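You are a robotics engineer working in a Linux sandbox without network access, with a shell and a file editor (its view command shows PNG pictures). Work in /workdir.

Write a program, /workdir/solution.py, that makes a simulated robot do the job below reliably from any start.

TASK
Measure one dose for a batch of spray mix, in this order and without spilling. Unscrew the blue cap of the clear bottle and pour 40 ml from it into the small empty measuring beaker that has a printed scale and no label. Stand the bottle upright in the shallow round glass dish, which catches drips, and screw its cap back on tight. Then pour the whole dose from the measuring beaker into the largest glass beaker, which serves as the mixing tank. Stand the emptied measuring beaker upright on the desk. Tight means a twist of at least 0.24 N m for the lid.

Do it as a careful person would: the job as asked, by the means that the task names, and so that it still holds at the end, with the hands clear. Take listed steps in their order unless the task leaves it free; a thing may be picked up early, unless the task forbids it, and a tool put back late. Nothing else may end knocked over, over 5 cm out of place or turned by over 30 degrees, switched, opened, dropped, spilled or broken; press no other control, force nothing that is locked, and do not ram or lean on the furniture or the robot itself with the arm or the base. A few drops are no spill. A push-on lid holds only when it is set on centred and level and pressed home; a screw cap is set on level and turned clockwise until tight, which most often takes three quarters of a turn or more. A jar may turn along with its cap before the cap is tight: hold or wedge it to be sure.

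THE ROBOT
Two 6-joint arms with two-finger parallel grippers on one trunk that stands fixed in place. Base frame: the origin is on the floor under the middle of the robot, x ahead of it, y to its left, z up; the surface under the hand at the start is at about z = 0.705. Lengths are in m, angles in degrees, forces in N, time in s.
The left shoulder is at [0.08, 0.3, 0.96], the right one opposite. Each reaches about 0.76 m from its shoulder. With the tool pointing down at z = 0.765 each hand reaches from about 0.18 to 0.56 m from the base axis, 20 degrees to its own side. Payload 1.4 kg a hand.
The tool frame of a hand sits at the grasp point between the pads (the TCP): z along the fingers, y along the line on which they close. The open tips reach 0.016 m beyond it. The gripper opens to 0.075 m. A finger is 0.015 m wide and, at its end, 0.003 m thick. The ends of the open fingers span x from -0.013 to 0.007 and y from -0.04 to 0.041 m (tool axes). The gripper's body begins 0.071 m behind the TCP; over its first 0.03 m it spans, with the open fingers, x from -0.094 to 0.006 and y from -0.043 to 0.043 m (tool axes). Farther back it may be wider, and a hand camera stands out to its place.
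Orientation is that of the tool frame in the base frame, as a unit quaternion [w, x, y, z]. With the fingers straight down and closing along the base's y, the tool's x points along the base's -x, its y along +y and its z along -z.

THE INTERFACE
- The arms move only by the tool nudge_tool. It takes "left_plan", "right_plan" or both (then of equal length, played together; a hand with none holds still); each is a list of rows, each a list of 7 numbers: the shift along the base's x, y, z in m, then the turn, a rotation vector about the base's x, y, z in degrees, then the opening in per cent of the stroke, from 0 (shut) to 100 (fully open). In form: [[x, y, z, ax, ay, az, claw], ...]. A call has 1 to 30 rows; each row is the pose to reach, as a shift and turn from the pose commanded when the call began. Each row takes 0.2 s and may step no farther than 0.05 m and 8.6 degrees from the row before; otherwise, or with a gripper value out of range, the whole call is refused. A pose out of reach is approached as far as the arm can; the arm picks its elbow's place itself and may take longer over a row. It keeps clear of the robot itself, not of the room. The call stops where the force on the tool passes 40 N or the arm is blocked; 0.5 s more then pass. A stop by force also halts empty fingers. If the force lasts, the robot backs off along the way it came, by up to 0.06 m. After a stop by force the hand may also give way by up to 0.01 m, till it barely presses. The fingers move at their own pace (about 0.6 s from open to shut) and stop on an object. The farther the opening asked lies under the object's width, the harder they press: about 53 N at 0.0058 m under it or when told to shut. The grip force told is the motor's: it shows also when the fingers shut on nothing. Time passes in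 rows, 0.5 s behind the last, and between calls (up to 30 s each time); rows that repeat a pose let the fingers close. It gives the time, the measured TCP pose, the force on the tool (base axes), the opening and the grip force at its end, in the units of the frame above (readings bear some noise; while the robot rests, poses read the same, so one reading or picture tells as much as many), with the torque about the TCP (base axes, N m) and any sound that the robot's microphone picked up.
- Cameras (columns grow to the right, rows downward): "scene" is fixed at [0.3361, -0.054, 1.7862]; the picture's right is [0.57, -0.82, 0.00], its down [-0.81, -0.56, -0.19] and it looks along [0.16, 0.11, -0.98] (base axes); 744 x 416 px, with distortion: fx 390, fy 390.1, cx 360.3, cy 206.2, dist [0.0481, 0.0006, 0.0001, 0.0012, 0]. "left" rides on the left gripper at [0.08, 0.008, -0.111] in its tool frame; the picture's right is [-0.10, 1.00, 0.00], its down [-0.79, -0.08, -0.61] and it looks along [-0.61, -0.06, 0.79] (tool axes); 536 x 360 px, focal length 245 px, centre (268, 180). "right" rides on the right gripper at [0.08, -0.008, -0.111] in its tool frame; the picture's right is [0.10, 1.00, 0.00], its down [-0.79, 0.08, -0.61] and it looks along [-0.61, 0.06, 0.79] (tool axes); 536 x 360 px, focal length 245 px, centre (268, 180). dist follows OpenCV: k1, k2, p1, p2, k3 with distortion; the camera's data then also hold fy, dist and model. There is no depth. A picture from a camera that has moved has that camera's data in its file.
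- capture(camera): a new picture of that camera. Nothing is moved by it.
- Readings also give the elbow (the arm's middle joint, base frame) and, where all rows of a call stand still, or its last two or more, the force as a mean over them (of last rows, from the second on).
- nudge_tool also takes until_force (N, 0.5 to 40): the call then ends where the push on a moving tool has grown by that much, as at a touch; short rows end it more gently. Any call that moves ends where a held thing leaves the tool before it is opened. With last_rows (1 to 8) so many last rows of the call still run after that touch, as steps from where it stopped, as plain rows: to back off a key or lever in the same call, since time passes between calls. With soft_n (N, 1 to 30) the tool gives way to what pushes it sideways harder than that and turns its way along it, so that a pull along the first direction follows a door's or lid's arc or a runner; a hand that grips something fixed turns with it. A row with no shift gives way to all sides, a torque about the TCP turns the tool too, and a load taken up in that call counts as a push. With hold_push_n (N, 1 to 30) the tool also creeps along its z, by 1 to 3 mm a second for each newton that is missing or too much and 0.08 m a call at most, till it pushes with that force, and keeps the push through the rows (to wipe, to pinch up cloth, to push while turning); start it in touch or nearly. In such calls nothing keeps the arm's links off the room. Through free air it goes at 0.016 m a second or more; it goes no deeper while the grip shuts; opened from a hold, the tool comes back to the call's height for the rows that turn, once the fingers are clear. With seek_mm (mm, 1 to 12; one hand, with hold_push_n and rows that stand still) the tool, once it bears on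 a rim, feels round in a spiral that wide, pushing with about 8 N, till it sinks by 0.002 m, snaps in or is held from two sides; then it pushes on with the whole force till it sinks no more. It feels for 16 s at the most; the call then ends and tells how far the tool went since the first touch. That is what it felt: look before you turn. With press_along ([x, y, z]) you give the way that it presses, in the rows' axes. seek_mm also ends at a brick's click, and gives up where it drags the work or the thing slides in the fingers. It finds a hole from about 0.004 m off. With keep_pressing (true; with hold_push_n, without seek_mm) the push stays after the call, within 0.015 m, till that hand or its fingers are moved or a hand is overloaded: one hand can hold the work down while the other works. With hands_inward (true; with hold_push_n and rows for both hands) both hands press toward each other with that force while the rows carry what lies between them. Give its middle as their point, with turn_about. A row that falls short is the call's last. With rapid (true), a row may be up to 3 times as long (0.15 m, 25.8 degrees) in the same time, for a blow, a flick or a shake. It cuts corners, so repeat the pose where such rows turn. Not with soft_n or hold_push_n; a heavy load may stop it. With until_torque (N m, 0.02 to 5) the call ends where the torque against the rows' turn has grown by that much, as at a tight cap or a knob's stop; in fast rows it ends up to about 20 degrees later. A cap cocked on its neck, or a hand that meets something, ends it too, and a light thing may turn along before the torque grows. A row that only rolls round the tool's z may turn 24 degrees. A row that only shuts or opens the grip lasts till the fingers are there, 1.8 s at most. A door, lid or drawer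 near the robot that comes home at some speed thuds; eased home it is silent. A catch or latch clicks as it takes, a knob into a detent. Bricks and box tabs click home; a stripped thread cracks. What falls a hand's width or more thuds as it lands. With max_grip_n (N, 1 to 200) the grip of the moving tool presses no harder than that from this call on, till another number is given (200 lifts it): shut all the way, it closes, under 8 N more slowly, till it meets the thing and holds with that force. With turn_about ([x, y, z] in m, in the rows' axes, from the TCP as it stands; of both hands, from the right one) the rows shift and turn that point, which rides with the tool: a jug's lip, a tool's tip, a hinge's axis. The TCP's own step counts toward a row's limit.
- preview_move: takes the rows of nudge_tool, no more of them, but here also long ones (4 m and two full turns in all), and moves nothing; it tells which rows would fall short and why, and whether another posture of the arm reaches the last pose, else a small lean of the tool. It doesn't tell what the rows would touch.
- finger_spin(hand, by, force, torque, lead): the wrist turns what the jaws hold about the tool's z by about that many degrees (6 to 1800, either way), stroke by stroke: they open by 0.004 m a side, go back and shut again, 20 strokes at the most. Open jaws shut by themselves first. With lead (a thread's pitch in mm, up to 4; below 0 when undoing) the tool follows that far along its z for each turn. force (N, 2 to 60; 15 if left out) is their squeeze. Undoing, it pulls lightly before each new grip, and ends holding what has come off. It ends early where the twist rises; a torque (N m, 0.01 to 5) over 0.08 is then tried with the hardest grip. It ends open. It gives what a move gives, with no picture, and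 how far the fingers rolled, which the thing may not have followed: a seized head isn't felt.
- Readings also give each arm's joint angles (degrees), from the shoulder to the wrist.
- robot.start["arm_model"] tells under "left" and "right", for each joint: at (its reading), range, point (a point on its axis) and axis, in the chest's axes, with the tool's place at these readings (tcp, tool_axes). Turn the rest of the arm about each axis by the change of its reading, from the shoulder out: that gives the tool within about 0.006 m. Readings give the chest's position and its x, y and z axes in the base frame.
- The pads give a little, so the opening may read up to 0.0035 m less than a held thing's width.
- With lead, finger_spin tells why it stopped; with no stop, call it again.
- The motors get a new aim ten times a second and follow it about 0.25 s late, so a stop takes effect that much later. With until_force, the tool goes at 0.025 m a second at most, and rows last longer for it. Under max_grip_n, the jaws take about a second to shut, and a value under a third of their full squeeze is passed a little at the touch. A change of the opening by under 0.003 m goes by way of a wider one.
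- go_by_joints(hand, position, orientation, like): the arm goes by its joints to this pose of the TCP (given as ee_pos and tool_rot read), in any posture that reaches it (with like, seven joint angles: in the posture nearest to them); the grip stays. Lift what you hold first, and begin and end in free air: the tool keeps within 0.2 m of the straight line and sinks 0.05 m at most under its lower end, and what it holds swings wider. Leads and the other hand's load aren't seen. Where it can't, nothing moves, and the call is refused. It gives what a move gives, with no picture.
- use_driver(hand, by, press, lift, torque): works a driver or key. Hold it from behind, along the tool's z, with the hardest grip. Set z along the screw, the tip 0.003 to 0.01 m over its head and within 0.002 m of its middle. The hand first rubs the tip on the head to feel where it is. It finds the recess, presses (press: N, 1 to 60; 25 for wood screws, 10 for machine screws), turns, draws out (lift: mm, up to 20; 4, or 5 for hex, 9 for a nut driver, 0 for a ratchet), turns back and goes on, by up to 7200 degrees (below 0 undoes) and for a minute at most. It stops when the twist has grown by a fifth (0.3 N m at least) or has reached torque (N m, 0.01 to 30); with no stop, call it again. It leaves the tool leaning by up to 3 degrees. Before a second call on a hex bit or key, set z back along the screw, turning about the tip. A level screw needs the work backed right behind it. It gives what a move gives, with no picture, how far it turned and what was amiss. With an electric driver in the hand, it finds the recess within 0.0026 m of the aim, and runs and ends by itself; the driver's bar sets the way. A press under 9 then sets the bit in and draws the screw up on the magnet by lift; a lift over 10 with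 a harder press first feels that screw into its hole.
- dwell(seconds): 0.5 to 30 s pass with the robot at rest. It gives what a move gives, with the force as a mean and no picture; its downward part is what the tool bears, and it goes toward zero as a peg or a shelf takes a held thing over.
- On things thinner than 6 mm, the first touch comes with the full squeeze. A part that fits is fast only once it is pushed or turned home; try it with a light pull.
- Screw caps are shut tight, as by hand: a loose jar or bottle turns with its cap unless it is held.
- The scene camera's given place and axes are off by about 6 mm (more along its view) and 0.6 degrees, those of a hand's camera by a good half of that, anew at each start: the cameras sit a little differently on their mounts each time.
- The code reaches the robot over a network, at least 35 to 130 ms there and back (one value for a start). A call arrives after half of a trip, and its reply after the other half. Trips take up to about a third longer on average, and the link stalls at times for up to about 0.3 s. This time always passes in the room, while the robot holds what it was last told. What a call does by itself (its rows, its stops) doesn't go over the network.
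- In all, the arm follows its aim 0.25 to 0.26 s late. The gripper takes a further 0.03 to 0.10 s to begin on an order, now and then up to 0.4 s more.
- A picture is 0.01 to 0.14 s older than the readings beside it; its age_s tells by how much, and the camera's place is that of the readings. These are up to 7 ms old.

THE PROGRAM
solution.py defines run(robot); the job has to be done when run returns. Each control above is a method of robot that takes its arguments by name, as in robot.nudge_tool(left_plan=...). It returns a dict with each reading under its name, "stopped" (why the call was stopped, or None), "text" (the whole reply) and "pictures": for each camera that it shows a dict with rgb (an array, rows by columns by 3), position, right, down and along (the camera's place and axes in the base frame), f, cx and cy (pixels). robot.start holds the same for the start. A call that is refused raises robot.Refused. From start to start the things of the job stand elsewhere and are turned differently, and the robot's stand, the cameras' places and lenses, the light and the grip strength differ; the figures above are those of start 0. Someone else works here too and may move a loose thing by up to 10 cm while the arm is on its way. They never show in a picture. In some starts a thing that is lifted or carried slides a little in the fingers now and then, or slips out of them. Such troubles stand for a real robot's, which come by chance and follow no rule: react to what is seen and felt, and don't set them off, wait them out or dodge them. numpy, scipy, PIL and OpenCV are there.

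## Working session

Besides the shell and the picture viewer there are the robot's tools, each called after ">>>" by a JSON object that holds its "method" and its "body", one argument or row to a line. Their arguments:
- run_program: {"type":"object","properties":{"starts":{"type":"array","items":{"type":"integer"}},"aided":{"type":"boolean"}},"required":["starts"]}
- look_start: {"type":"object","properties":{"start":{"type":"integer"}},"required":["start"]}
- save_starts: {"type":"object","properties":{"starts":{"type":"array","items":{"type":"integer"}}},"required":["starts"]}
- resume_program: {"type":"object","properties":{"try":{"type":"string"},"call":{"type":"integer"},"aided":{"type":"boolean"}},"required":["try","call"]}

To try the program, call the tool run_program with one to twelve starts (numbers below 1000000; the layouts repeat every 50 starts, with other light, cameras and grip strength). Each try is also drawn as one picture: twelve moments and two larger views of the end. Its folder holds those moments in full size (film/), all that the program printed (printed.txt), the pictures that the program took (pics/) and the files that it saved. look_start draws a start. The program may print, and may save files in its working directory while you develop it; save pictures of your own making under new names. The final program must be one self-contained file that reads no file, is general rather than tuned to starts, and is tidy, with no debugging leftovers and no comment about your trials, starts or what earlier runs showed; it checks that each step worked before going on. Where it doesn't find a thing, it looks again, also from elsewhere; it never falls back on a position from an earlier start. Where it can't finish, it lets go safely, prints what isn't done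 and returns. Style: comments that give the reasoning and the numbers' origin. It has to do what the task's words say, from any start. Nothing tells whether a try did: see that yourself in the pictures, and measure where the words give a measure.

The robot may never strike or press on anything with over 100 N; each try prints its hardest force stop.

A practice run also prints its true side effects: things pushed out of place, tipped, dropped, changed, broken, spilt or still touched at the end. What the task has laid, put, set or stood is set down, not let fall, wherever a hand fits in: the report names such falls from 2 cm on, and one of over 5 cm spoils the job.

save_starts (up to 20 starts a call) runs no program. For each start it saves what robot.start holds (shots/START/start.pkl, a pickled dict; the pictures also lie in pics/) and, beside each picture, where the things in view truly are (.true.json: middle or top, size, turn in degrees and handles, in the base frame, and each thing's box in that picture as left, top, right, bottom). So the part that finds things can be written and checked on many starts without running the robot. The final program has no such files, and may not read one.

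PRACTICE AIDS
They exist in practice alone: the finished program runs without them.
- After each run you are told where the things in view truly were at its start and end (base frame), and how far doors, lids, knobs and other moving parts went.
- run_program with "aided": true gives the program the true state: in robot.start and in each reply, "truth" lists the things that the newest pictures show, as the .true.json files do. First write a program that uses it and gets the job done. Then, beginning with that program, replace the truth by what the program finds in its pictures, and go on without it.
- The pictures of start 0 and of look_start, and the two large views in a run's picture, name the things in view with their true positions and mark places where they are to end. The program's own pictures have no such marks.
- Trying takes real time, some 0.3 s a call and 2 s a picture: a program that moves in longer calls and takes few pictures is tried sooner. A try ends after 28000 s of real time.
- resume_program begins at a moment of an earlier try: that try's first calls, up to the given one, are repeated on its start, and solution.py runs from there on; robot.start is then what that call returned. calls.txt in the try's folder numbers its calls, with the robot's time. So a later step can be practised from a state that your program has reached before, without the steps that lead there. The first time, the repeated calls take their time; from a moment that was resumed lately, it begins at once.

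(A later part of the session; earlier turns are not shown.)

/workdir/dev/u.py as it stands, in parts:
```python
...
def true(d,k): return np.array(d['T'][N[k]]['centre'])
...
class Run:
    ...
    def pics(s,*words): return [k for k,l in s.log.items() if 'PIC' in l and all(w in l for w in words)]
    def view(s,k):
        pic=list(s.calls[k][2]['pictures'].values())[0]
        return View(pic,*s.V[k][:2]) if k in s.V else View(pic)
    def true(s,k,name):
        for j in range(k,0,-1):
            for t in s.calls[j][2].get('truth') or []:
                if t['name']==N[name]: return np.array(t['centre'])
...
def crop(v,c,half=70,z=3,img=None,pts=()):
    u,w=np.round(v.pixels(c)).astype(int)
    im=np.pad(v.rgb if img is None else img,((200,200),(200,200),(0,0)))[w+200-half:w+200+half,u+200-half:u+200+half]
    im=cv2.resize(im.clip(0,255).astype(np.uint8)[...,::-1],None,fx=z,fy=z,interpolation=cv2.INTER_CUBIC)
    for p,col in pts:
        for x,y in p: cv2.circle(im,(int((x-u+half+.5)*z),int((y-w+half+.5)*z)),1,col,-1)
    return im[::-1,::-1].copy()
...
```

>>> {"method": "run_program", "body": {
  "starts": [102,103,104,105,106,109,110,111,112,116,118,119],
  "aided": true
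}}

```text
start 102: the program ran to its end; ended at 328 s after 287 calls; force stops 0; side effects: none; picture: runs/018_start102/film.png
truly, at the start (base frame, m): working methanol bottle middle [0.377, -0.258, 0.771], turned 0.0 degrees; one hundred millilitre beaker middle [0.45, -0.02, 0.741], turned -90.0 degrees; petri dish middle [0.518, -0.196, 0.712], turned -40.0 degrees; large beaker middle [0.373, 0.081, 0.768], turned 91.0 degrees; preparation desk middle [0.7, 0.325, 0.354], turned -90.0 degrees; lid middle [0.377, -0.258, 0.833], turned 0.0 degrees; red-capped sample vial middle [0.62, 0.17, 0.725], turned -110.0 degrees; white bench wipe middle [0.644, 0.318, 0.708], its own corners [[0.57, 0.386, 0.708], [0.576, 0.249, 0.71], [0.714, 0.25, 0.708], [0.707, 0.388, 0.71]], 100% lying open; blank data disc middle [0.66, -0.25, 0.706], turned -107.0 degrees; green-capped standard vial middle [0.62, 0.13, 0.725], turned -101.0 degrees; sample vial middle [0.66, 0.17, 0.725], turned -72.0 degrees; sample vial middle [0.66, 0.15, 0.725], turned -85.0 degrees; white-capped blank vial middle [0.62, 0.09, 0.725], turned -74.0 degrees; sample vial middle [0.66, 0.13, 0.725], turned -98.0 degrees; solvent beaker middle [0.63, 0.52, 0.741], turned -90.0 degrees; vial rack of the day middle [0.64, 0.1, 0.714], turned -90.0 degrees
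truly, at the end (base frame, m): working methanol bottle middle [0.522, -0.192, 0.775], turned 33.0 degrees; one hundred millilitre beaker middle [0.45, -0.02, 0.741], turned -90.0 degrees; petri dish middle [0.516, -0.19, 0.712], turned -38.0 degrees; large beaker middle [0.373, 0.081, 0.768], turned 91.0 degrees; preparation desk middle [0.7, 0.325, 0.354], turned -90.0 degrees; lid middle [0.522, -0.192, 0.837], turned 35.0 degrees
truly, parts that move: sniffer switch turns from -7 (shut) to 7 (open) degrees: -7 at the start, -7 to -7 on the way, -7 at the end; timer clear key slides from 0 (shut) to 2 (open) mm: -0 at the start, -0 to -0 on the way, -0 at the end; timer start key slides from 0 (shut) to 2 (open) mm: -0 at the start, -0 to -0 on the way, -0 at the end; timer min key slides from 0 (shut) to 2 (open) mm: -0 at the start, -0 to -0 on the way, -0 at the end
While trying to pour 40 ml into the measuring beaker: the bottle slipped out of the right hand
The measuring beaker holds 41.3 ml.
While trying to pour the dose into the tank: the left hand has no room at the beaker
While trying to pour the dose into the tank: the left hand has no room at the beaker
While trying to pour the dose into the tank: the left hand has no room at the beaker
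While trying to pour the dose into the tank: the left hand has no room at the beaker
Not done: pour the dose into the tank; stand the measuring beaker on the desk.

start 103: the program ran to its end; ended at 19 s after 24 calls; force stops 0; side effects: none; picture: runs/018_start103/film.png
truly, at the start (base frame, m): working methanol bottle middle [0.353, -0.15, 0.771], turned 88.0 degrees; one hundred millilitre beaker middle [0.45, -0.02, 0.741], turned -90.0 degrees; petri dish middle [0.519, -0.36, 0.712], turned -140.0 degrees; large beaker middle [0.411, 0.226, 0.768], turned 62.0 degrees; preparation desk middle [0.7, 0.325, 0.354], turned -90.0 degrees; lid middle [0.353, -0.15, 0.833], turned 88.0 degrees; red-capped sample vial middle [0.62, 0.17, 0.725], turned -110.0 degrees; white bench wipe middle [0.644, 0.318, 0.708], its own corners [[0.57, 0.386, 0.708], [0.576, 0.249, 0.71], [0.714, 0.25, 0.708], [0.707, 0.388, 0.71]], 100% lying open; blank data disc middle [0.66, -0.25, 0.706], turned -107.0 degrees; green-capped standard vial middle [0.62, 0.13, 0.725], turned -101.0 degrees; sample vial middle [0.66, 0.17, 0.725], turned -72.0 degrees; sample vial middle [0.66, 0.15, 0.725], turned -85.0 degrees; white-capped blank vial middle [0.62, 0.09, 0.725], turned -74.0 degrees; sample vial middle [0.66, 0.13, 0.725], turned -98.0 degrees; solvent beaker middle [0.63, 0.52, 0.741], turned -90.0 degrees; vial rack of the day middle [0.64, 0.1, 0.714], turned -90.0 degrees
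truly, at the end (base frame, m): working methanol bottle middle [0.353, -0.15, 0.771], turned 88.0 degrees; one hundred millilitre beaker middle [0.45, -0.02, 0.741], turned -90.0 degrees; petri dish middle [0.519, -0.36, 0.712], turned -140.0 degrees; large beaker middle [0.411, 0.226, 0.768], turned 62.0 degrees; preparation desk middle [0.7, 0.325, 0.354], turned -90.0 degrees; lid middle [0.353, -0.15, 0.833], turned 88.0 degrees
While trying to find the things: the dish is not to be seen
While trying to find the things: the dish is not to be seen
While trying to find the things: the dish is not to be seen
While trying to find the things: the dish is not to be seen
Not done: find the things; unscrew the cap; pour 40 ml into the measuring beaker; stand the bottle in the dish; screw the cap on tight; slide the dish back to its place; pour the dose into the tank; stand the measuring beaker on the desk.

start 104: the program ran to its end; ended at 349 s after 289 calls; force stops 0; side effects: none; picture: runs/018_start104/film.png
truly, at the start (base frame, m): working methanol bottle middle [0.501, -0.131, 0.771], turned -157.0 degrees; one hundred millilitre beaker middle [0.45, -0.02, 0.741], turned -90.0 degrees; petri dish middle [0.523, -0.27, 0.712], turned 101.0 degrees; large beaker middle [0.45, 0.195, 0.768], turned 158.0 degrees; preparation desk middle [0.7, 0.325, 0.354], turned -90.0 degrees; lid middle [0.501, -0.131, 0.833], turned -157.0 degrees; white bench wipe middle [0.644, 0.318, 0.708], its own corners [[0.57, 0.386, 0.708], [0.576, 0.249, 0.71], [0.714, 0.25, 0.708], [0.707, 0.388, 0.71]], 100% lying open; red-capped sample vial middle [0.62, 0.17, 0.725], turned -110.0 degrees; blank data disc middle [0.66, -0.25, 0.706], turned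 -107.0 degrees; green-capped standard vial middle [0.62, 0.13, 0.725], turned -101.0 degrees; sample vial middle [0.66, 0.17, 0.725], turned -72.0 degrees; sample vial middle [0.66, 0.15, 0.725], turned -85.0 degrees; white-capped blank vial middle [0.62, 0.09, 0.725], turned -74.0 degrees; sample vial middle [0.66, 0.13, 0.725], turned -98.0 degrees; solvent beaker middle [0.63, 0.52, 0.741], turned -90.0 degrees; vial rack of the day middle [0.64, 0.1, 0.714], turned -90.0 degrees
truly, at the end (base frame, m): working methanol bottle middle [0.53, -0.265, 0.775], turned -177.0 degrees; one hundred millilitre beaker middle [0.453, -0.023, 0.741], turned -90.0 degrees; petri dish middle [0.524, -0.261, 0.712], turned 95.0 degrees; large beaker middle [0.45, 0.195, 0.768], turned 157.0 degrees; preparation desk middle [0.7, 0.325, 0.354], turned -90.0 degrees; lid middle [0.53, -0.265, 0.837], turned -138.0 degrees
truly, parts that move: timer min key slides from 0 (shut) to 2 (open) mm: -0 at the start, -0 to -0 on the way, -0 at the end; timer start key slides from 0 (shut) to 2 (open) mm: -0 at the start, -0 to -0 on the way, -0 at the end; timer clear key slides from 0 (shut) to 2 (open) mm: -0 at the start, -0 to -0 on the way, -0 at the end; sniffer switch turns from -7 (shut) to 7 (open) degrees: -7 at the start, -7 to -7 on the way, -7 at the end
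The measuring beaker holds 39.6 ml.
The job is done.

start 105: the program ran to its end; ended at 361 s after 311 calls; force stops 0; side effects: none; picture: runs/018_start105/film.png
truly, at the start (base frame, m): working methanol bottle middle [0.532, -0.117, 0.771], turned 47.0 degrees; one hundred millilitre beaker middle [0.5, -0.02, 0.741], turned -90.0 degrees; petri dish middle [0.574, -0.282, 0.712], turned -174.0 degrees; large beaker middle [0.529, 0.263, 0.768], turned -75.0 degrees; preparation desk middle [0.75, 0.325, 0.354], turned -90.0 degrees; lid middle [0.532, -0.117, 0.833], turned 47.0 degrees; red-capped sample vial middle [0.67, 0.17, 0.725], turned -110.0 degrees; white bench wipe middle [0.694, 0.318, 0.708], its own corners [[0.62, 0.386, 0.708], [0.626, 0.249, 0.71], [0.764, 0.25, 0.708], [0.757, 0.388, 0.71]], 100% lying open; green-capped standard vial middle [0.67, 0.13, 0.725], turned -101.0 degrees; blank data disc middle [0.71, -0.25, 0.706], turned -107.0 degrees; sample vial middle [0.71, 0.17, 0.725], turned -72.0 degrees; white-capped blank vial middle [0.67, 0.09, 0.725], turned -74.0 degrees; sample vial middle [0.71, 0.15, 0.725], turned -85.0 degrees; solvent beaker middle [0.68, 0.52, 0.741], turned -90.0 degrees; sample vial middle [0.71, 0.13, 0.725], turned -98.0 degrees; vial rack of the day middle [0.69, 0.1, 0.714], turned -90.0 degrees
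truly, at the end (base frame, m): working methanol bottle middle [0.58, -0.276, 0.775], turned 26.0 degrees; one hundred millilitre beaker middle [0.501, -0.023, 0.741], turned -91.0 degrees; petri dish middle [0.576, -0.271, 0.712], turned -174.0 degrees; large beaker middle [0.529, 0.263, 0.768], turned -75.0 degrees; preparation desk middle [0.75, 0.325, 0.354], turned -90.0 degrees; lid middle [0.58, -0.276, 0.837], turned 74.0 degrees
truly, parts that move: timer min key slides from 0 (shut) to 2 (open) mm: -0 at the start, -0 to -0 on the way, -0 at the end; timer start key slides from 0 (shut) to 2 (open) mm: -0 at the start, -0 to -0 on the way, -0 at the end; timer clear key slides from 0 (shut) to 2 (open) mm: -0 at the start, -0 to -0 on the way, -0 at the end
The measuring beaker holds 40.8 ml.
The job is done.

start 106: the program ran to its end; ended at 18 s after 24 calls; force stops 0; side effects: none; picture: runs/018_start106/film.png
truly, at the start (base frame, m): working methanol bottle middle [0.331, -0.131, 0.771], turned 158.0 degrees; one hundred millilitre beaker middle [0.45, -0.02, 0.741], turned -90.0 degrees; petri dish middle [0.491, -0.339, 0.712], turned -107.0 degrees; large beaker middle [0.368, 0.189, 0.768], turned 97.0 degrees; preparation desk middle [0.7, 0.325, 0.354], turned -90.0 degrees; lid middle [0.331, -0.131, 0.833], turned 158.0 degrees; white bench wipe middle [0.644, 0.318, 0.708], its own corners [[0.57, 0.386, 0.708], [0.576, 0.249, 0.71], [0.714, 0.25, 0.708], [0.707, 0.388, 0.71]], 100% lying open; green-capped standard vial middle [0.62, 0.13, 0.725], turned -101.0 degrees; blank data disc middle [0.66, -0.25, 0.706], turned -107.0 degrees; sample vial middle [0.66, 0.17, 0.725], turned -72.0 degrees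; sample vial middle [0.66, 0.15, 0.725], turned -85.0 degrees; white-capped blank vial middle [0.62, 0.09, 0.725], turned -74.0 degrees; sample vial middle [0.66, 0.13, 0.725], turned -98.0 degrees; solvent beaker middle [0.63, 0.52, 0.741], turned -90.0 degrees; vial rack of the day middle [0.64, 0.1, 0.714], turned -90.0 degrees; extract beaker middle [0.66, -0.1, 0.735], turned -90.0 degrees
truly, at the end (base frame, m): working methanol bottle middle [0.331, -0.131, 0.771], turned 158.0 degrees; one hundred millilitre beaker middle [0.45, -0.02, 0.741], turned -90.0 degrees; petri dish middle [0.491, -0.339, 0.712], turned -107.0 degrees; large beaker middle [0.368, 0.189, 0.768], turned 97.0 degrees; preparation desk middle [0.7, 0.325, 0.354], turned -90.0 degrees; lid middle [0.331, -0.131, 0.833], turned 158.0 degrees
While trying to find the things: the dish is not to be seen
While trying to find the things: the dish is not to be seen
While trying to find the things: the dish is not to be seen
While trying to find the things: the dish is not to be seen
Not done: find the things; unscrew the cap; pour 40 ml into the measuring beaker; stand the bottle in the dish; screw the cap on tight; slide the dish back to its place; pour the dose into the tank; stand the measuring beaker on the desk.

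start 109: the program ran to its end; ended at 269 s after 239 calls; force stops 0; side effects: petri dish was pushed out of place; picture: runs/018_start109/film.png
truly, at the start (base frame, m): working methanol bottle middle [0.446, -0.286, 0.771], turned -3.0 degrees; one hundred millilitre beaker middle [0.5, -0.07, 0.741], turned -90.0 degrees; petri dish middle [0.62, -0.172, 0.712], turned -101.0 degrees; large beaker middle [0.414, 0.041, 0.768], turned 176.0 degrees; preparation desk middle [0.75, 0.275, 0.354], turned -90.0 degrees; lid middle [0.446, -0.286, 0.833], turned -3.0 degrees; white bench wipe middle [0.694, 0.268, 0.708], its own corners [[0.62, 0.336, 0.708], [0.626, 0.199, 0.71], [0.764, 0.2, 0.708], [0.757, 0.338, 0.71]], 100% lying open; blank data disc middle [0.71, -0.3, 0.706], turned -107.0 degrees; solvent beaker middle [0.68, 0.47, 0.741], turned -90.0 degrees; red-capped sample vial middle [0.67, 0.12, 0.725], turned -110.0 degrees; extract beaker middle [0.71, -0.15, 0.735], turned -90.0 degrees; green-capped standard vial middle [0.67, 0.08, 0.725], turned -101.0 degrees; sample vial middle [0.71, 0.12, 0.725], turned -72.0 degrees; sample vial middle [0.71, 0.1, 0.725], turned -85.0 degrees; white-capped blank vial middle [0.67, 0.04, 0.725], turned -74.0 degrees; sample vial middle [0.71, 0.08, 0.725], turned -98.0 degrees
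truly, at the end (base frame, m): working methanol bottle middle [0.42, -0.162, 0.775], turned 37.0 degrees; one hundred millilitre beaker middle [0.5, -0.07, 0.741], turned -90.0 degrees; petri dish middle [0.427, -0.161, 0.712], turned -63.0 degrees; large beaker middle [0.414, 0.041, 0.768], turned 176.0 degrees; preparation desk middle [0.75, 0.275, 0.354], turned -90.0 degrees; lid middle [0.621, -0.012, 0.713], turned -3.0 degrees; white-capped blank vial middle [0.674, 0.042, 0.725], turned -73.0 degrees; sample vial middle [0.715, -0.017, 0.725], turned -95.0 degrees; sample vial middle [0.714, 0.023, 0.725], turned -69.0 degrees; green-capped standard vial middle [0.674, 0.083, 0.725], turned -100.0 degrees; vial rack of the day middle [0.695, 0.053, 0.714], turned -89.0 degrees; sample vial middle [0.715, 0.043, 0.725], turned -106.0 degrees; sample vial middle [0.714, 0.083, 0.725], turned -97.0 degrees; red-capped sample vial middle [0.673, 0.123, 0.725], turned -109.0 degrees; sample vial middle [0.713, 0.103, 0.725], turned -84.0 degrees; sample vial middle [0.713, 0.123, 0.725], turned -71.0 degrees
truly, parts that move: sniffer switch turns from -7 (shut) to 7 (open) degrees: -7 at the start, -7 to -7 on the way, -7 at the end; timer clear key slides from 0 (shut) to 2 (open) mm: -0 at the start, -0 to -0 on the way, -0 at the end; timer start key slides from 0 (shut) to 2 (open) mm: -0 at the start, -0 to -0 on the way, -0 at the end; timer min key slides from 0 (shut) to 2 (open) mm: -0 at the start, -0 to -0 on the way, -0 at the end
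The measuring beaker holds 39.9 ml.
While trying to screw the cap on tight: the left hand's camera does not find the cap
While trying to screw the cap on tight: the left hand's camera does not find the cap
While trying to screw the cap on tight: the left hand's camera does not find the cap
While trying to screw the cap on tight: the left hand's camera does not find the cap
Not done: screw the cap on tight; slide the dish back to its place; pour the dose into the tank; stand the measuring beaker on the desk.

start 110: the program ran to its end; ended at 340 s after 304 calls; force stops 0; side effects: none; picture: runs/018_start110/film.png
truly, at the start (base frame, m): working methanol bottle middle [0.38, -0.26, 0.771], turned -109.0 degrees; one hundred millilitre beaker middle [0.45, -0.02, 0.741], turned -90.0 degrees; petri dish middle [0.573, -0.115, 0.712], turned -92.0 degrees; large beaker middle [0.372, 0.196, 0.768], turned -63.0 degrees; preparation desk middle [0.7, 0.325, 0.354], turned -90.0 degrees; lid middle [0.38, -0.26, 0.833], turned -109.0 degrees; white bench wipe middle [0.644, 0.318, 0.708], its own corners [[0.57, 0.386, 0.708], [0.576, 0.249, 0.71], [0.714, 0.25, 0.708], [0.707, 0.388, 0.71]], 100% lying open; red-capped sample vial middle [0.62, 0.17, 0.725], turned -110.0 degrees; blank data disc middle [0.66, -0.25, 0.706], turned -107.0 degrees; green-capped standard vial middle [0.62, 0.13, 0.725], turned -101.0 degrees; sample vial middle [0.66, 0.17, 0.725], turned -72.0 degrees; sample vial middle [0.66, 0.15, 0.725], turned -85.0 degrees; white-capped blank vial middle [0.62, 0.09, 0.725], turned -74.0 degrees; solvent beaker middle [0.63, 0.52, 0.741], turned -90.0 degrees; sample vial middle [0.66, 0.13, 0.725], turned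 -98.0 degrees; vial rack of the day middle [0.64, 0.1, 0.714], turned -90.0 degrees
truly, at the end (base frame, m): working methanol bottle middle [0.579, -0.115, 0.775], turned -116.0 degrees; one hundred millilitre beaker middle [0.453, -0.024, 0.741], turned -82.0 degrees; petri dish middle [0.572, -0.112, 0.712], turned -85.0 degrees; large beaker middle [0.372, 0.196, 0.768], turned -64.0 degrees; preparation desk middle [0.7, 0.325, 0.354], turned -90.0 degrees
truly, parts that move: sniffer switch turns from -7 (shut) to 7 (open) degrees: -7 at the start, -7 to -7 on the way, -7 at the end; timer clear key slides from 0 (shut) to 2 (open) mm: -0 at the start, -0 to -0 on the way, -0 at the end; timer start key slides from 0 (shut) to 2 (open) mm: -0 at the start, -0 to -0 on the way, -0 at the end; timer min key slides from 0 (shut) to 2 (open) mm: -0 at the start, -0 to -0 on the way, -0 at the end
The measuring beaker holds 40.2 ml.
The job is done.

start 111: the program ran to its end; ended at 331 s after 275 calls; force stops 0; side effects: none; picture: runs/018_start111/film.png
truly, at the start (base frame, m): working methanol bottle middle [0.387, -0.255, 0.771], turned 115.0 degrees; one hundred millilitre beaker middle [0.45, -0.07, 0.741], turned -90.0 degrees; petri dish middle [0.507, -0.299, 0.712], turned -158.0 degrees; large beaker middle [0.429, 0.184, 0.768], turned 166.0 degrees; preparation desk middle [0.7, 0.275, 0.354], turned -90.0 degrees; lid middle [0.387, -0.255, 0.833], turned 115.0 degrees; white bench wipe middle [0.644, 0.268, 0.708], its own corners [[0.57, 0.336, 0.708], [0.576, 0.199, 0.71], [0.714, 0.2, 0.708], [0.707, 0.338, 0.71]], 100% lying open; blank data disc middle [0.66, -0.3, 0.706], turned -107.0 degrees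; red-capped sample vial middle [0.62, 0.12, 0.725], turned -110.0 degrees; extract beaker middle [0.66, -0.15, 0.735], turned -90.0 degrees; green-capped standard vial middle [0.62, 0.08, 0.725], turned -101.0 degrees; sample vial middle [0.66, 0.12, 0.725], turned -72.0 degrees; sample vial middle [0.66, 0.1, 0.725], turned -85.0 degrees; white-capped blank vial middle [0.62, 0.04, 0.725], turned -74.0 degrees; sample vial middle [0.66, 0.08, 0.725], turned -98.0 degrees; vial rack of the day middle [0.64, 0.05, 0.714], turned -90.0 degrees
truly, at the end (base frame, m): working methanol bottle middle [0.515, -0.289, 0.775], turned 106.0 degrees; one hundred millilitre beaker middle [0.452, -0.075, 0.741], turned -90.0 degrees; petri dish middle [0.512, -0.282, 0.712], turned -155.0 degrees; large beaker middle [0.429, 0.184, 0.768], turned 166.0 degrees; preparation desk middle [0.7, 0.275, 0.354], turned -90.0 degrees; lid middle [0.515, -0.289, 0.837], turned 144.0 degrees
truly, parts that move: sniffer switch turns from -7 (shut) to 7 (open) degrees: -7 at the start, -7 to -7 on the way, -7 at the end; timer start key slides from 0 (shut) to 2 (open) mm: -0 at the start, -0 to -0 on the way, -0 at the end; timer min key slides from 0 (shut) to 2 (open) mm: -0 at the start, -0 to -0 on the way, -0 at the end; timer clear key slides from 0 (shut) to 2 (open) mm: -0 at the start, -0 to -0 on the way, -0 at the end
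The measuring beaker holds 39.8 ml.
The job is done.

start 112: the program ran to its end; ended at 105 s after 112 calls; force stops 4, the hardest at 40 N; side effects: none; picture: runs/018_start112/film.png
truly, at the start (base frame, m): working methanol bottle middle [0.417, -0.351, 0.771], turned 50.0 degrees; one hundred millilitre beaker middle [0.5, -0.02, 0.741], turned -90.0 degrees; petri dish middle [0.551, -0.127, 0.712], turned 17.0 degrees; large beaker middle [0.515, 0.265, 0.768], turned -86.0 degrees; preparation desk middle [0.75, 0.325, 0.354], turned -90.0 degrees; lid middle [0.417, -0.351, 0.833], turned 50.0 degrees; red-capped sample vial middle [0.67, 0.17, 0.725], turned -110.0 degrees; white bench wipe middle [0.694, 0.318, 0.708], its own corners [[0.62, 0.386, 0.708], [0.626, 0.249, 0.71], [0.764, 0.25, 0.708], [0.757, 0.388, 0.71]], 100% lying open; green-capped standard vial middle [0.67, 0.13, 0.725], turned -101.0 degrees; blank data disc middle [0.71, -0.25, 0.706], turned -107.0 degrees; sample vial middle [0.71, 0.17, 0.725], turned -72.0 degrees; white-capped blank vial middle [0.67, 0.09, 0.725], turned -74.0 degrees; sample vial middle [0.71, 0.15, 0.725], turned -85.0 degrees; solvent beaker middle [0.68, 0.52, 0.741], turned -90.0 degrees; sample vial middle [0.71, 0.13, 0.725], turned -98.0 degrees; vial rack of the day middle [0.69, 0.1, 0.714], turned -90.0 degrees
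truly, at the end (base frame, m): working methanol bottle middle [0.436, -0.103, 0.771], turned 107.0 degrees; one hundred millilitre beaker middle [0.5, -0.02, 0.741], turned -90.0 degrees; petri dish middle [0.551, -0.127, 0.712], turned 17.0 degrees; large beaker middle [0.515, 0.265, 0.768], turned -86.0 degrees; preparation desk middle [0.75, 0.325, 0.354], turned -90.0 degrees; lid middle [0.436, -0.103, 0.835], turned -76.0 degrees; extract beaker middle [0.71, -0.1, 0.735], turned -90.0 degrees; white-capped blank vial middle [0.67, 0.09, 0.725], turned -74.0 degrees; sample vial middle [0.71, 0.03, 0.725], turned -96.0 degrees; blank data disc middle [0.71, -0.25, 0.706], turned -107.0 degrees; sample vial middle [0.71, 0.07, 0.725], turned -70.0 degrees; vial rack of the day middle [0.69, 0.1, 0.714], turned -90.0 degrees; green-capped standard vial middle [0.67, 0.13, 0.725], turned -101.0 degrees; sample vial middle [0.71, 0.09, 0.725], turned -107.0 degrees; sample vial middle [0.71, 0.13, 0.725], turned -98.0 degrees; red-capped sample vial middle [0.67, 0.17, 0.725], turned -110.0 degrees
truly, parts that move: sniffer switch turns from -7 (shut) to 7 (open) degrees: -7 at the start, -7 to -7 on the way, -7 at the end
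While trying to unscrew the cap: the cap is at the end of the left arm's reach
While drawing back: the left arm was stopped: stopped in row 4 (left hand): the force on the tool passed its limit at 40 N (the readings are from after the stop); the commanded pose is now the measured one
While trying to unscrew the cap: the right hand has no clear way
While drawing back: the left arm was stopped: stopped in row 4 (left hand): the force on the tool passed its limit at 40 N (the readings are from after the stop); the commanded pose is now the measured one
While trying to unscrew the cap: the bottle is not under the right hand
While drawing back: the left arm was stopped: stopped in row 4 (left hand): the force on the tool passed its limit at 40 N (the readings are from after the stop) (hand on the other arm); the commanded pose is now the measured one
While trying to unscrew the cap: the right hand has no room at the bottle
While drawing back: the left arm was stopped: stopped in row 2 (left hand): the force on the tool passed its limit at 40 N (the readings are from after the stop); the commanded pose is now the measured one
Not done: unscrew the cap; pour 40 ml into the measuring beaker; stand the bottle in the dish; screw the cap on tight; slide the dish back to its place; pour the dose into the tank; stand the measuring beaker on the desk.

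start 116: the program ran to its end; ended at 240 s after 204 calls; force stops 0; side effects: methanol bottle tipped; petri dish was pushed out of place; picture: runs/018_start116/film.png
truly, at the start (base frame, m): working methanol bottle middle [0.409, -0.057, 0.771], turned 111.0 degrees; one hundred millilitre beaker middle [0.5, 0.03, 0.741], turned -90.0 degrees; petri dish middle [0.526, -0.236, 0.712], turned 106.0 degrees; large beaker middle [0.561, 0.191, 0.768], turned 9.0 degrees; preparation desk middle [0.75, 0.375, 0.354], turned -90.0 degrees; lid middle [0.409, -0.057, 0.833], turned 111.0 degrees; red-capped sample vial middle [0.67, 0.22, 0.725], turned -110.0 degrees; green-capped standard vial middle [0.67, 0.18, 0.725], turned -101.0 degrees; white bench wipe middle [0.694, 0.368, 0.708], its own corners [[0.62, 0.436, 0.708], [0.626, 0.299, 0.71], [0.764, 0.3, 0.708], [0.757, 0.438, 0.71]], 100% lying open; white-capped blank vial middle [0.67, 0.14, 0.725], turned -74.0 degrees; sample vial middle [0.71, 0.22, 0.725], turned -72.0 degrees; sample vial middle [0.71, 0.2, 0.725], turned -85.0 degrees; vial rack of the day middle [0.69, 0.15, 0.714], turned -90.0 degrees; sample vial middle [0.71, 0.18, 0.725], turned -98.0 degrees; blank data disc middle [0.71, -0.2, 0.706], turned -107.0 degrees; sample vial middle [0.71, 0.14, 0.725], turned -107.0 degrees
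truly, at the end (base frame, m): working methanol bottle middle [0.363, -0.069, 0.738], turned 49.0 degrees; one hundred millilitre beaker middle [0.5, 0.03, 0.741], turned -90.0 degrees; petri dish middle [0.455, -0.164, 0.712], turned 123.0 degrees; large beaker middle [0.566, 0.201, 0.768], turned 8.0 degrees; preparation desk middle [0.75, 0.375, 0.354], turned -90.0 degrees; lid middle [0.501, 0.115, 0.713], turned 91.0 degrees; white-capped blank vial middle [0.67, 0.14, 0.725], turned -74.0 degrees; green-capped standard vial middle [0.67, 0.18, 0.725], turned -101.0 degrees; red-capped sample vial middle [0.67, 0.22, 0.725], turned -110.0 degrees; vial rack of the day middle [0.69, 0.15, 0.714], turned -90.0 degrees; sample vial middle [0.71, 0.14, 0.725], turned -107.0 degrees; sample vial middle [0.71, 0.12, 0.725], turned -70.0 degrees; sample vial middle [0.71, 0.18, 0.725], turned -98.0 degrees; sample vial middle [0.71, 0.08, 0.725], turned -96.0 degrees; sample vial middle [0.71, 0.2, 0.725], turned -85.0 degrees; sample vial middle [0.71, 0.22, 0.725], turned -72.0 degrees
truly, parts that move: timer min key slides from 0 (shut) to 2 (open) mm: -0 at the start, -0 to -0 on the way, -0 at the end; timer start key slides from 0 (shut) to 2 (open) mm: -0 at the start, -0 to -0 on the way, -0 at the end
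The measuring beaker holds 40.6 ml.
While trying to screw the cap on tight: the bottle is not under the right hand
While trying to screw the cap on tight: the bottle is not to be seen
While trying to screw the cap on tight: the bottle is not to be seen
While trying to screw the cap on tight: the bottle is not to be seen
Not done: screw the cap on tight; slide the dish back to its place; pour the dose into the tank; stand the measuring beaker on the desk.

start 118: the program ran to its end; ended at 371 s after 305 calls; force stops 0; side effects: none; picture: runs/018_start118/film.png
truly, at the start (base frame, m): working methanol bottle middle [0.41, -0.231, 0.771], turned -151.0 degrees; one hundred millilitre beaker middle [0.45, -0.07, 0.741], turned -90.0 degrees; petri dish middle [0.511, -0.421, 0.712], turned 41.0 degrees; large beaker middle [0.368, 0.174, 0.768], turned -142.0 degrees; preparation desk middle [0.7, 0.275, 0.354], turned -90.0 degrees; lid middle [0.41, -0.231, 0.833], turned -151.0 degrees; white bench wipe middle [0.644, 0.268, 0.708], its own corners [[0.57, 0.336, 0.708], [0.576, 0.199, 0.71], [0.714, 0.2, 0.708], [0.707, 0.338, 0.71]], 100% lying open; blank data disc middle [0.66, -0.3, 0.706], turned -107.0 degrees; solvent beaker middle [0.63, 0.47, 0.741], turned -90.0 degrees; red-capped sample vial middle [0.62, 0.12, 0.725], turned -110.0 degrees; extract beaker middle [0.66, -0.15, 0.735], turned -90.0 degrees; green-capped standard vial middle [0.62, 0.08, 0.725], turned -101.0 degrees; sample vial middle [0.66, 0.12, 0.725], turned -72.0 degrees; sample vial middle [0.66, 0.1, 0.725], turned -85.0 degrees; white-capped blank vial middle [0.62, 0.04, 0.725], turned -74.0 degrees; sample vial middle [0.66, 0.08, 0.725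], turned -98.0 degrees
truly, at the end (base frame, m): working methanol bottle middle [0.517, -0.411, 0.775], turned -176.0 degrees; one hundred millilitre beaker middle [0.452, -0.076, 0.741], turned -92.0 degrees; petri dish middle [0.519, -0.405, 0.712], turned 44.0 degrees; large beaker middle [0.368, 0.174, 0.768], turned -142.0 degrees; preparation desk middle [0.7, 0.275, 0.354], turned -90.0 degrees; lid middle [0.517, -0.411, 0.837], turned -143.0 degrees
truly, parts that move: timer min key slides from 0 (shut) to 2 (open) mm: -0 at the start, -0 to -0 on the way, -0 at the end; timer start key slides from 0 (shut) to 2 (open) mm: -0 at the start, -0 to -0 on the way, -0 at the end; timer clear key slides from 0 (shut) to 2 (open) mm: -0 at the start, -0 to -0 on the way, -0 at the end; sniffer switch turns from -7 (shut) to 7 (open) degrees: -7 at the start, -7 to -7 on the way, -7 at the end; label print key slides from 0 (shut) to 2 (open) mm: -0 at the start, -0 to -0 on the way, -0 at the end; label printer switch turns from -7 (shut) to 7 (open) degrees: -7 at the start, -7 to -7 on the way, -7 at the end
The measuring beaker holds 39.1 ml.
The job is done.

start 119: the program ran to its end; ended at 382 s after 297 calls; force stops 0; side effects: none; picture: runs/018_start119/film.png
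truly, at the start (base frame, m): working methanol bottle middle [0.517, -0.186, 0.771], turned 105.0 degrees; one hundred millilitre beaker middle [0.45, -0.02, 0.741], turned -90.0 degrees; petri dish middle [0.538, -0.36, 0.712], turned 91.0 degrees; large beaker middle [0.475, 0.288, 0.768], turned 53.0 degrees; preparation desk middle [0.7, 0.325, 0.354], turned -90.0 degrees; lid middle [0.517, -0.186, 0.833], turned 105.0 degrees; red-capped sample vial middle [0.62, 0.17, 0.725], turned -110.0 degrees; white bench wipe middle [0.644, 0.318, 0.708], its own corners [[0.57, 0.386, 0.708], [0.576, 0.249, 0.71], [0.714, 0.25, 0.708], [0.707, 0.388, 0.71]], 100% lying open; blank data disc middle [0.66, -0.25, 0.706], turned -107.0 degrees; green-capped standard vial middle [0.62, 0.13, 0.725], turned -101.0 degrees; sample vial middle [0.66, 0.17, 0.725], turned -72.0 degrees; sample vial middle [0.66, 0.15, 0.725], turned -85.0 degrees; white-capped blank vial middle [0.62, 0.09, 0.725], turned -74.0 degrees; sample vial middle [0.66, 0.13, 0.725], turned -98.0 degrees; solvent beaker middle [0.63, 0.52, 0.741], turned -90.0 degrees; vial rack of the day middle [0.64, 0.1, 0.714], turned -90.0 degrees
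truly, at the end (base frame, m): working methanol bottle middle [0.542, -0.357, 0.775], turned 74.0 degrees; one hundred millilitre beaker middle [0.453, -0.022, 0.741], turned -83.0 degrees; petri dish middle [0.537, -0.352, 0.712], turned 111.0 degrees; large beaker middle [0.475, 0.288, 0.768], turned 53.0 degrees; preparation desk middle [0.7, 0.325, 0.354], turned -90.0 degrees; lid middle [0.542, -0.357, 0.837], turned 113.0 degrees
truly, parts that move: timer start key slides from 0 (shut) to 2 (open) mm: -0 at the start, -0 to -0 on the way, -0 at the end; timer min key slides from 0 (shut) to 2 (open) mm: -0 at the start, -0 to -0 on the way, -0 at the end; timer clear key slides from 0 (shut) to 2 (open) mm: -0 at the start, -0 to -0 on the way, -0 at the end; sniffer switch turns from -7 (shut) to 7 (open) degrees: -7 at the start, -7 to -7 on the way, -7 at the end
The measuring beaker holds 40.3 ml.
The job is done.
```

```bash
cd /workdir
cat dev/lg.sh; grep -n "def from_above" -A28 src/p2_vision.py; cat dev/sc.py
```

```text
#!/bin/bash
# lg.sh run from to [width]: compact log between first match of from and first later match of to
awk -v a="$2" -v b="$3" '$0~a{f=1} f&&$0~b&&n++>0{exit} f' /workdir/runs/$1/log.txt | grep -v " PIC \(left\|right\)$" | sed -E 's/^([0-9]+ t[0-9]+ )[a-z_]+>/\1/; s/ near\([^)]*\)//; s/ TXT:(.{0,70})[^|]*/ TXT:\1/' | awk '/^    /{sub(/^ +/,""); printf " {%s}",$0;next} {printf "\n%s",$0}' | cut -c1-${4:-230}; echo
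263:    def from_above(self, name, places):
264-        """The feet of all that looks like the thing to the scene camera within 25 mm of the places, the likeliest first."""
265-        look, least = ("dish from above", 0.42) if name == "dish" else (name, 0.22)
266-        height, view = OUTLINES[look]["circles"][0][1], self.view
267-        fits = self.search(look, places, int(np.ceil(0.025 * view.scale(np.array([0.45, 0.0, DESK])))))
268-        return [view.at_height(view.pixels(foot + height * axis), DESK + height) - height * UP
269-                for score, foot, axis in fits if score > least]
270-
271-    def bottle_axis(self, neck):
272-        """The direction from the bottle's foot to its neck, which shows how far the camera's reading leans."""
273-        def value(angles):
274-            return self.score("bottle", neck - RING_HEIGHT * leaning(angles), leaning(angles)) - 0.0003 * (angles @ angles)
275-        angles = np.zeros(2)
276-        for reach, step in ((7, 1.0), (0.75, 0.25)):
277-            angles = max(angles + grid(reach, step), key=value)
278-        return leaning(angles)
279-
280-
281-def front_edge(view):
282-    """Where the desk's pale top gives way to the brown floor and the dark robot, in the scene camera's picture."""
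283-    xs = np.arange(0.15, 0.45, 0.005)
284-    strip = np.stack(np.broadcast_arrays(xs[:, None], np.linspace(-0.25, 0.15, 41), DESK), -1)
285-    pale = np.median(sample(view.rgb[..., 2], view.pixels(strip)), axis=1)
286-    return xs[1 + np.argmax(pale[2:] - pale[:-2])]
287-
288-
289-# The bottle's neck bears a thin blue ring, by which it is aimed at. Heights are from the bottle's foot.
290-RING_RADIUS, RING_OUTSIDE, RING_HEIGHT = 0.0152, 0.0168, 0.1165
291-MOUTH_RADIUS, MOUTH_HEIGHT = 0.013, 0.133
import sys,pickle,time
for _f in ('p1_geometry','p2_vision','p3_motion','p3b_dose','p4_job'): exec(compile(open('/workdir/src/%s.py'%_f).read(),_f,'exec'))
S=pickle.load(open('/workdir/dev/scenes.pk','rb'))
_s=Lines.search;LAST={}
def search(self,name,places,reach):
    o=_s(self,name,places,reach);LAST[name.split()[0]]=o;return o
Lines.search=search
for name,pic,T in S:
    j=Job.__new__(Job);j.feet={};v=View(pic);t=time.time();j.desk=Desk({});j.desk.front=front_edge(v);out=['fr %.0f'%(1000*(j.desk.front-T['beaker'][0]+.15))]
    for k in ('bottle','dish','tank','beaker'):
        try:
            j.find_from_above(v,k);e=apart(j.feet[k],T[k])*1000
            sc='' if k=='bottle' else ' %.2f/%.2f'%(max([s for s,f,a in LAST[k] if apart(f,T[k])<.035]+[0]),max(s for s,f,a in LAST[k] if apart(f,T[k])>.05))
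            out.append('%s %.0f%s%s'%(k[:2],e,sc,' BAD' if e>30 else ''))
        except Trouble: out.append(k+' NONE')
    if 'v' in sys.argv or any('BAD' in o or 'NONE' in o for o in out) or abs(float(out[0][3:]))>20: print(name[-12:],*out,'%.1fs'%(time.time()-t),sep=' | ')
```

```bash
cd /workdir/dev; cat > c7.py <<'EOF'
from u import *
ims=[]
for s in (103,106):
    r=Run('018_start%d'%s);k=r.pics('scene')[0];v=r.view(k)
    ims.append(v.rgb.astype(np.uint8)[...,::-1])
    c=crop(v,r.true(k,'dish'),52,4);ims.append(c)
cv2.imwrite('/workdir/pics/z.png',np.vstack([np.hstack(ims[:2]),np.hstack(ims[2:])]))
EOF
python c7.py
```

```text
(no output)
```

View /workdir/pics/z.png

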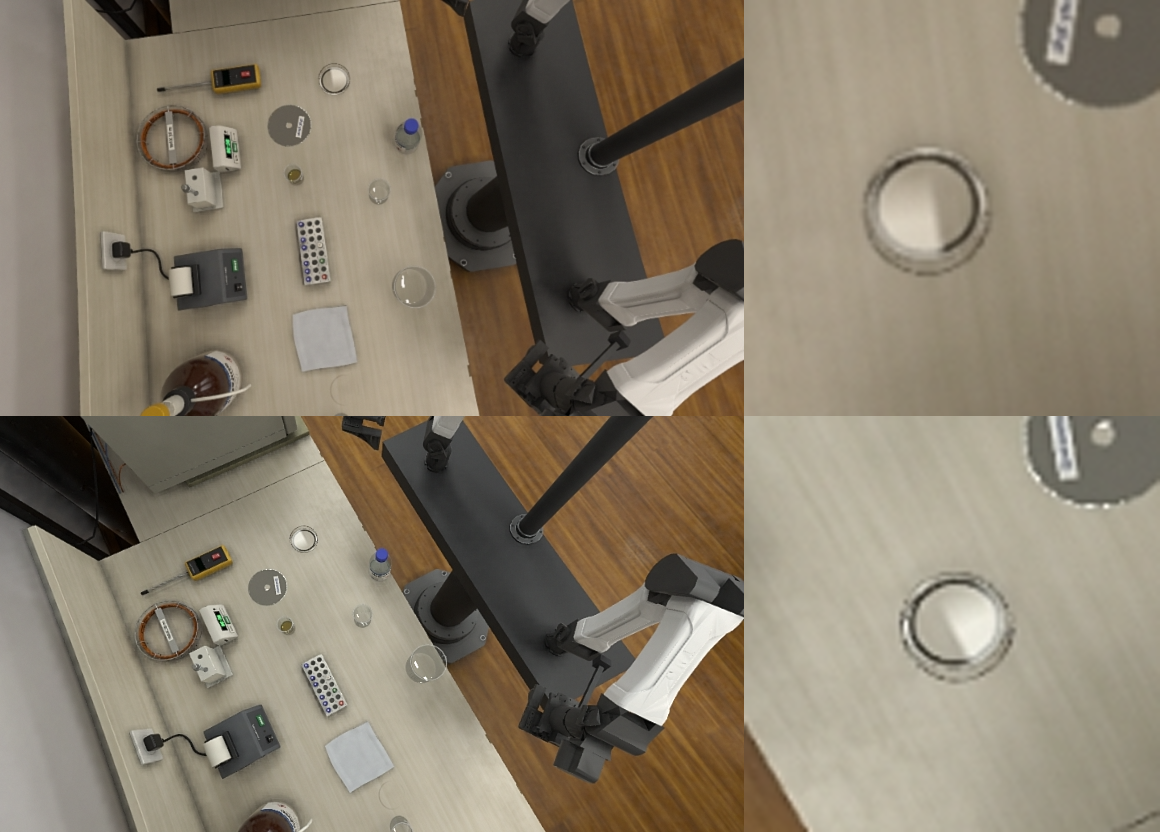

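>>> {"method": "save_starts", "body": {
  "starts": [150,151,152,153,154,155,156,157,158,159,160,161,162,163,164,165,166,167,168,169]
}}

```text
shots/150: start.pkl, pics/000_scene.true.json, pics/000_right.true.json, pics/000_left.true.json
shots/151: start.pkl, pics/000_scene.true.json, pics/000_right.true.json, pics/000_left.true.json
shots/152: start.pkl, pics/000_scene.true.json, pics/000_right.true.json, pics/000_left.true.json
shots/153: start.pkl, pics/000_scene.true.json, pics/000_right.true.json, pics/000_left.true.json
shots/154: start.pkl, pics/000_scene.true.json, pics/000_right.true.json, pics/000_left.true.json
shots/155: start.pkl, pics/000_scene.true.json, pics/000_right.true.json, pics/000_left.true.json
shots/156: start.pkl, pics/000_scene.true.json, pics/000_right.true.json, pics/000_left.true.json
shots/157: start.pkl, pics/000_scene.true.json, pics/000_right.true.json, pics/000_left.true.json
shots/158: start.pkl, pics/000_scene.true.json, pics/000_right.true.json, pics/000_left.true.json
shots/159: start.pkl, pics/000_scene.true.json, pics/000_right.true.json, pics/000_left.true.json
shots/160: start.pkl, pics/000_scene.true.json, pics/000_right.true.json, pics/000_left.true.json
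shots/161: start.pkl, pics/000_scene.true.json, pics/000_right.true.json, pics/000_left.true.json
shots/162: start.pkl, pics/000_scene.true.json, pics/000_right.true.json, pics/000_left.true.json
shots/163: start.pkl, pics/000_scene.true.json, pics/000_right.true.json, pics/000_left.true.json
shots/164: start.pkl, pics/000_scene.true.json, pics/000_right.true.json, pics/000_left.true.json
shots/165: start.pkl, pics/000_scene.true.json, pics/000_right.true.json, pics/000_left.true.json
shots/166: start.pkl, pics/000_scene.true.json, pics/000_right.true.json, pics/000_left.true.json
shots/167: start.pkl, pics/000_scene.true.json, pics/000_right.true.json, pics/000_left.true.json
shots/168: start.pkl, pics/000_scene.true.json, pics/000_right.true.json, pics/000_left.true.json
shots/169: start.pkl, pics/000_scene.true.json, pics/000_right.true.json, pics/000_left.true.json
```

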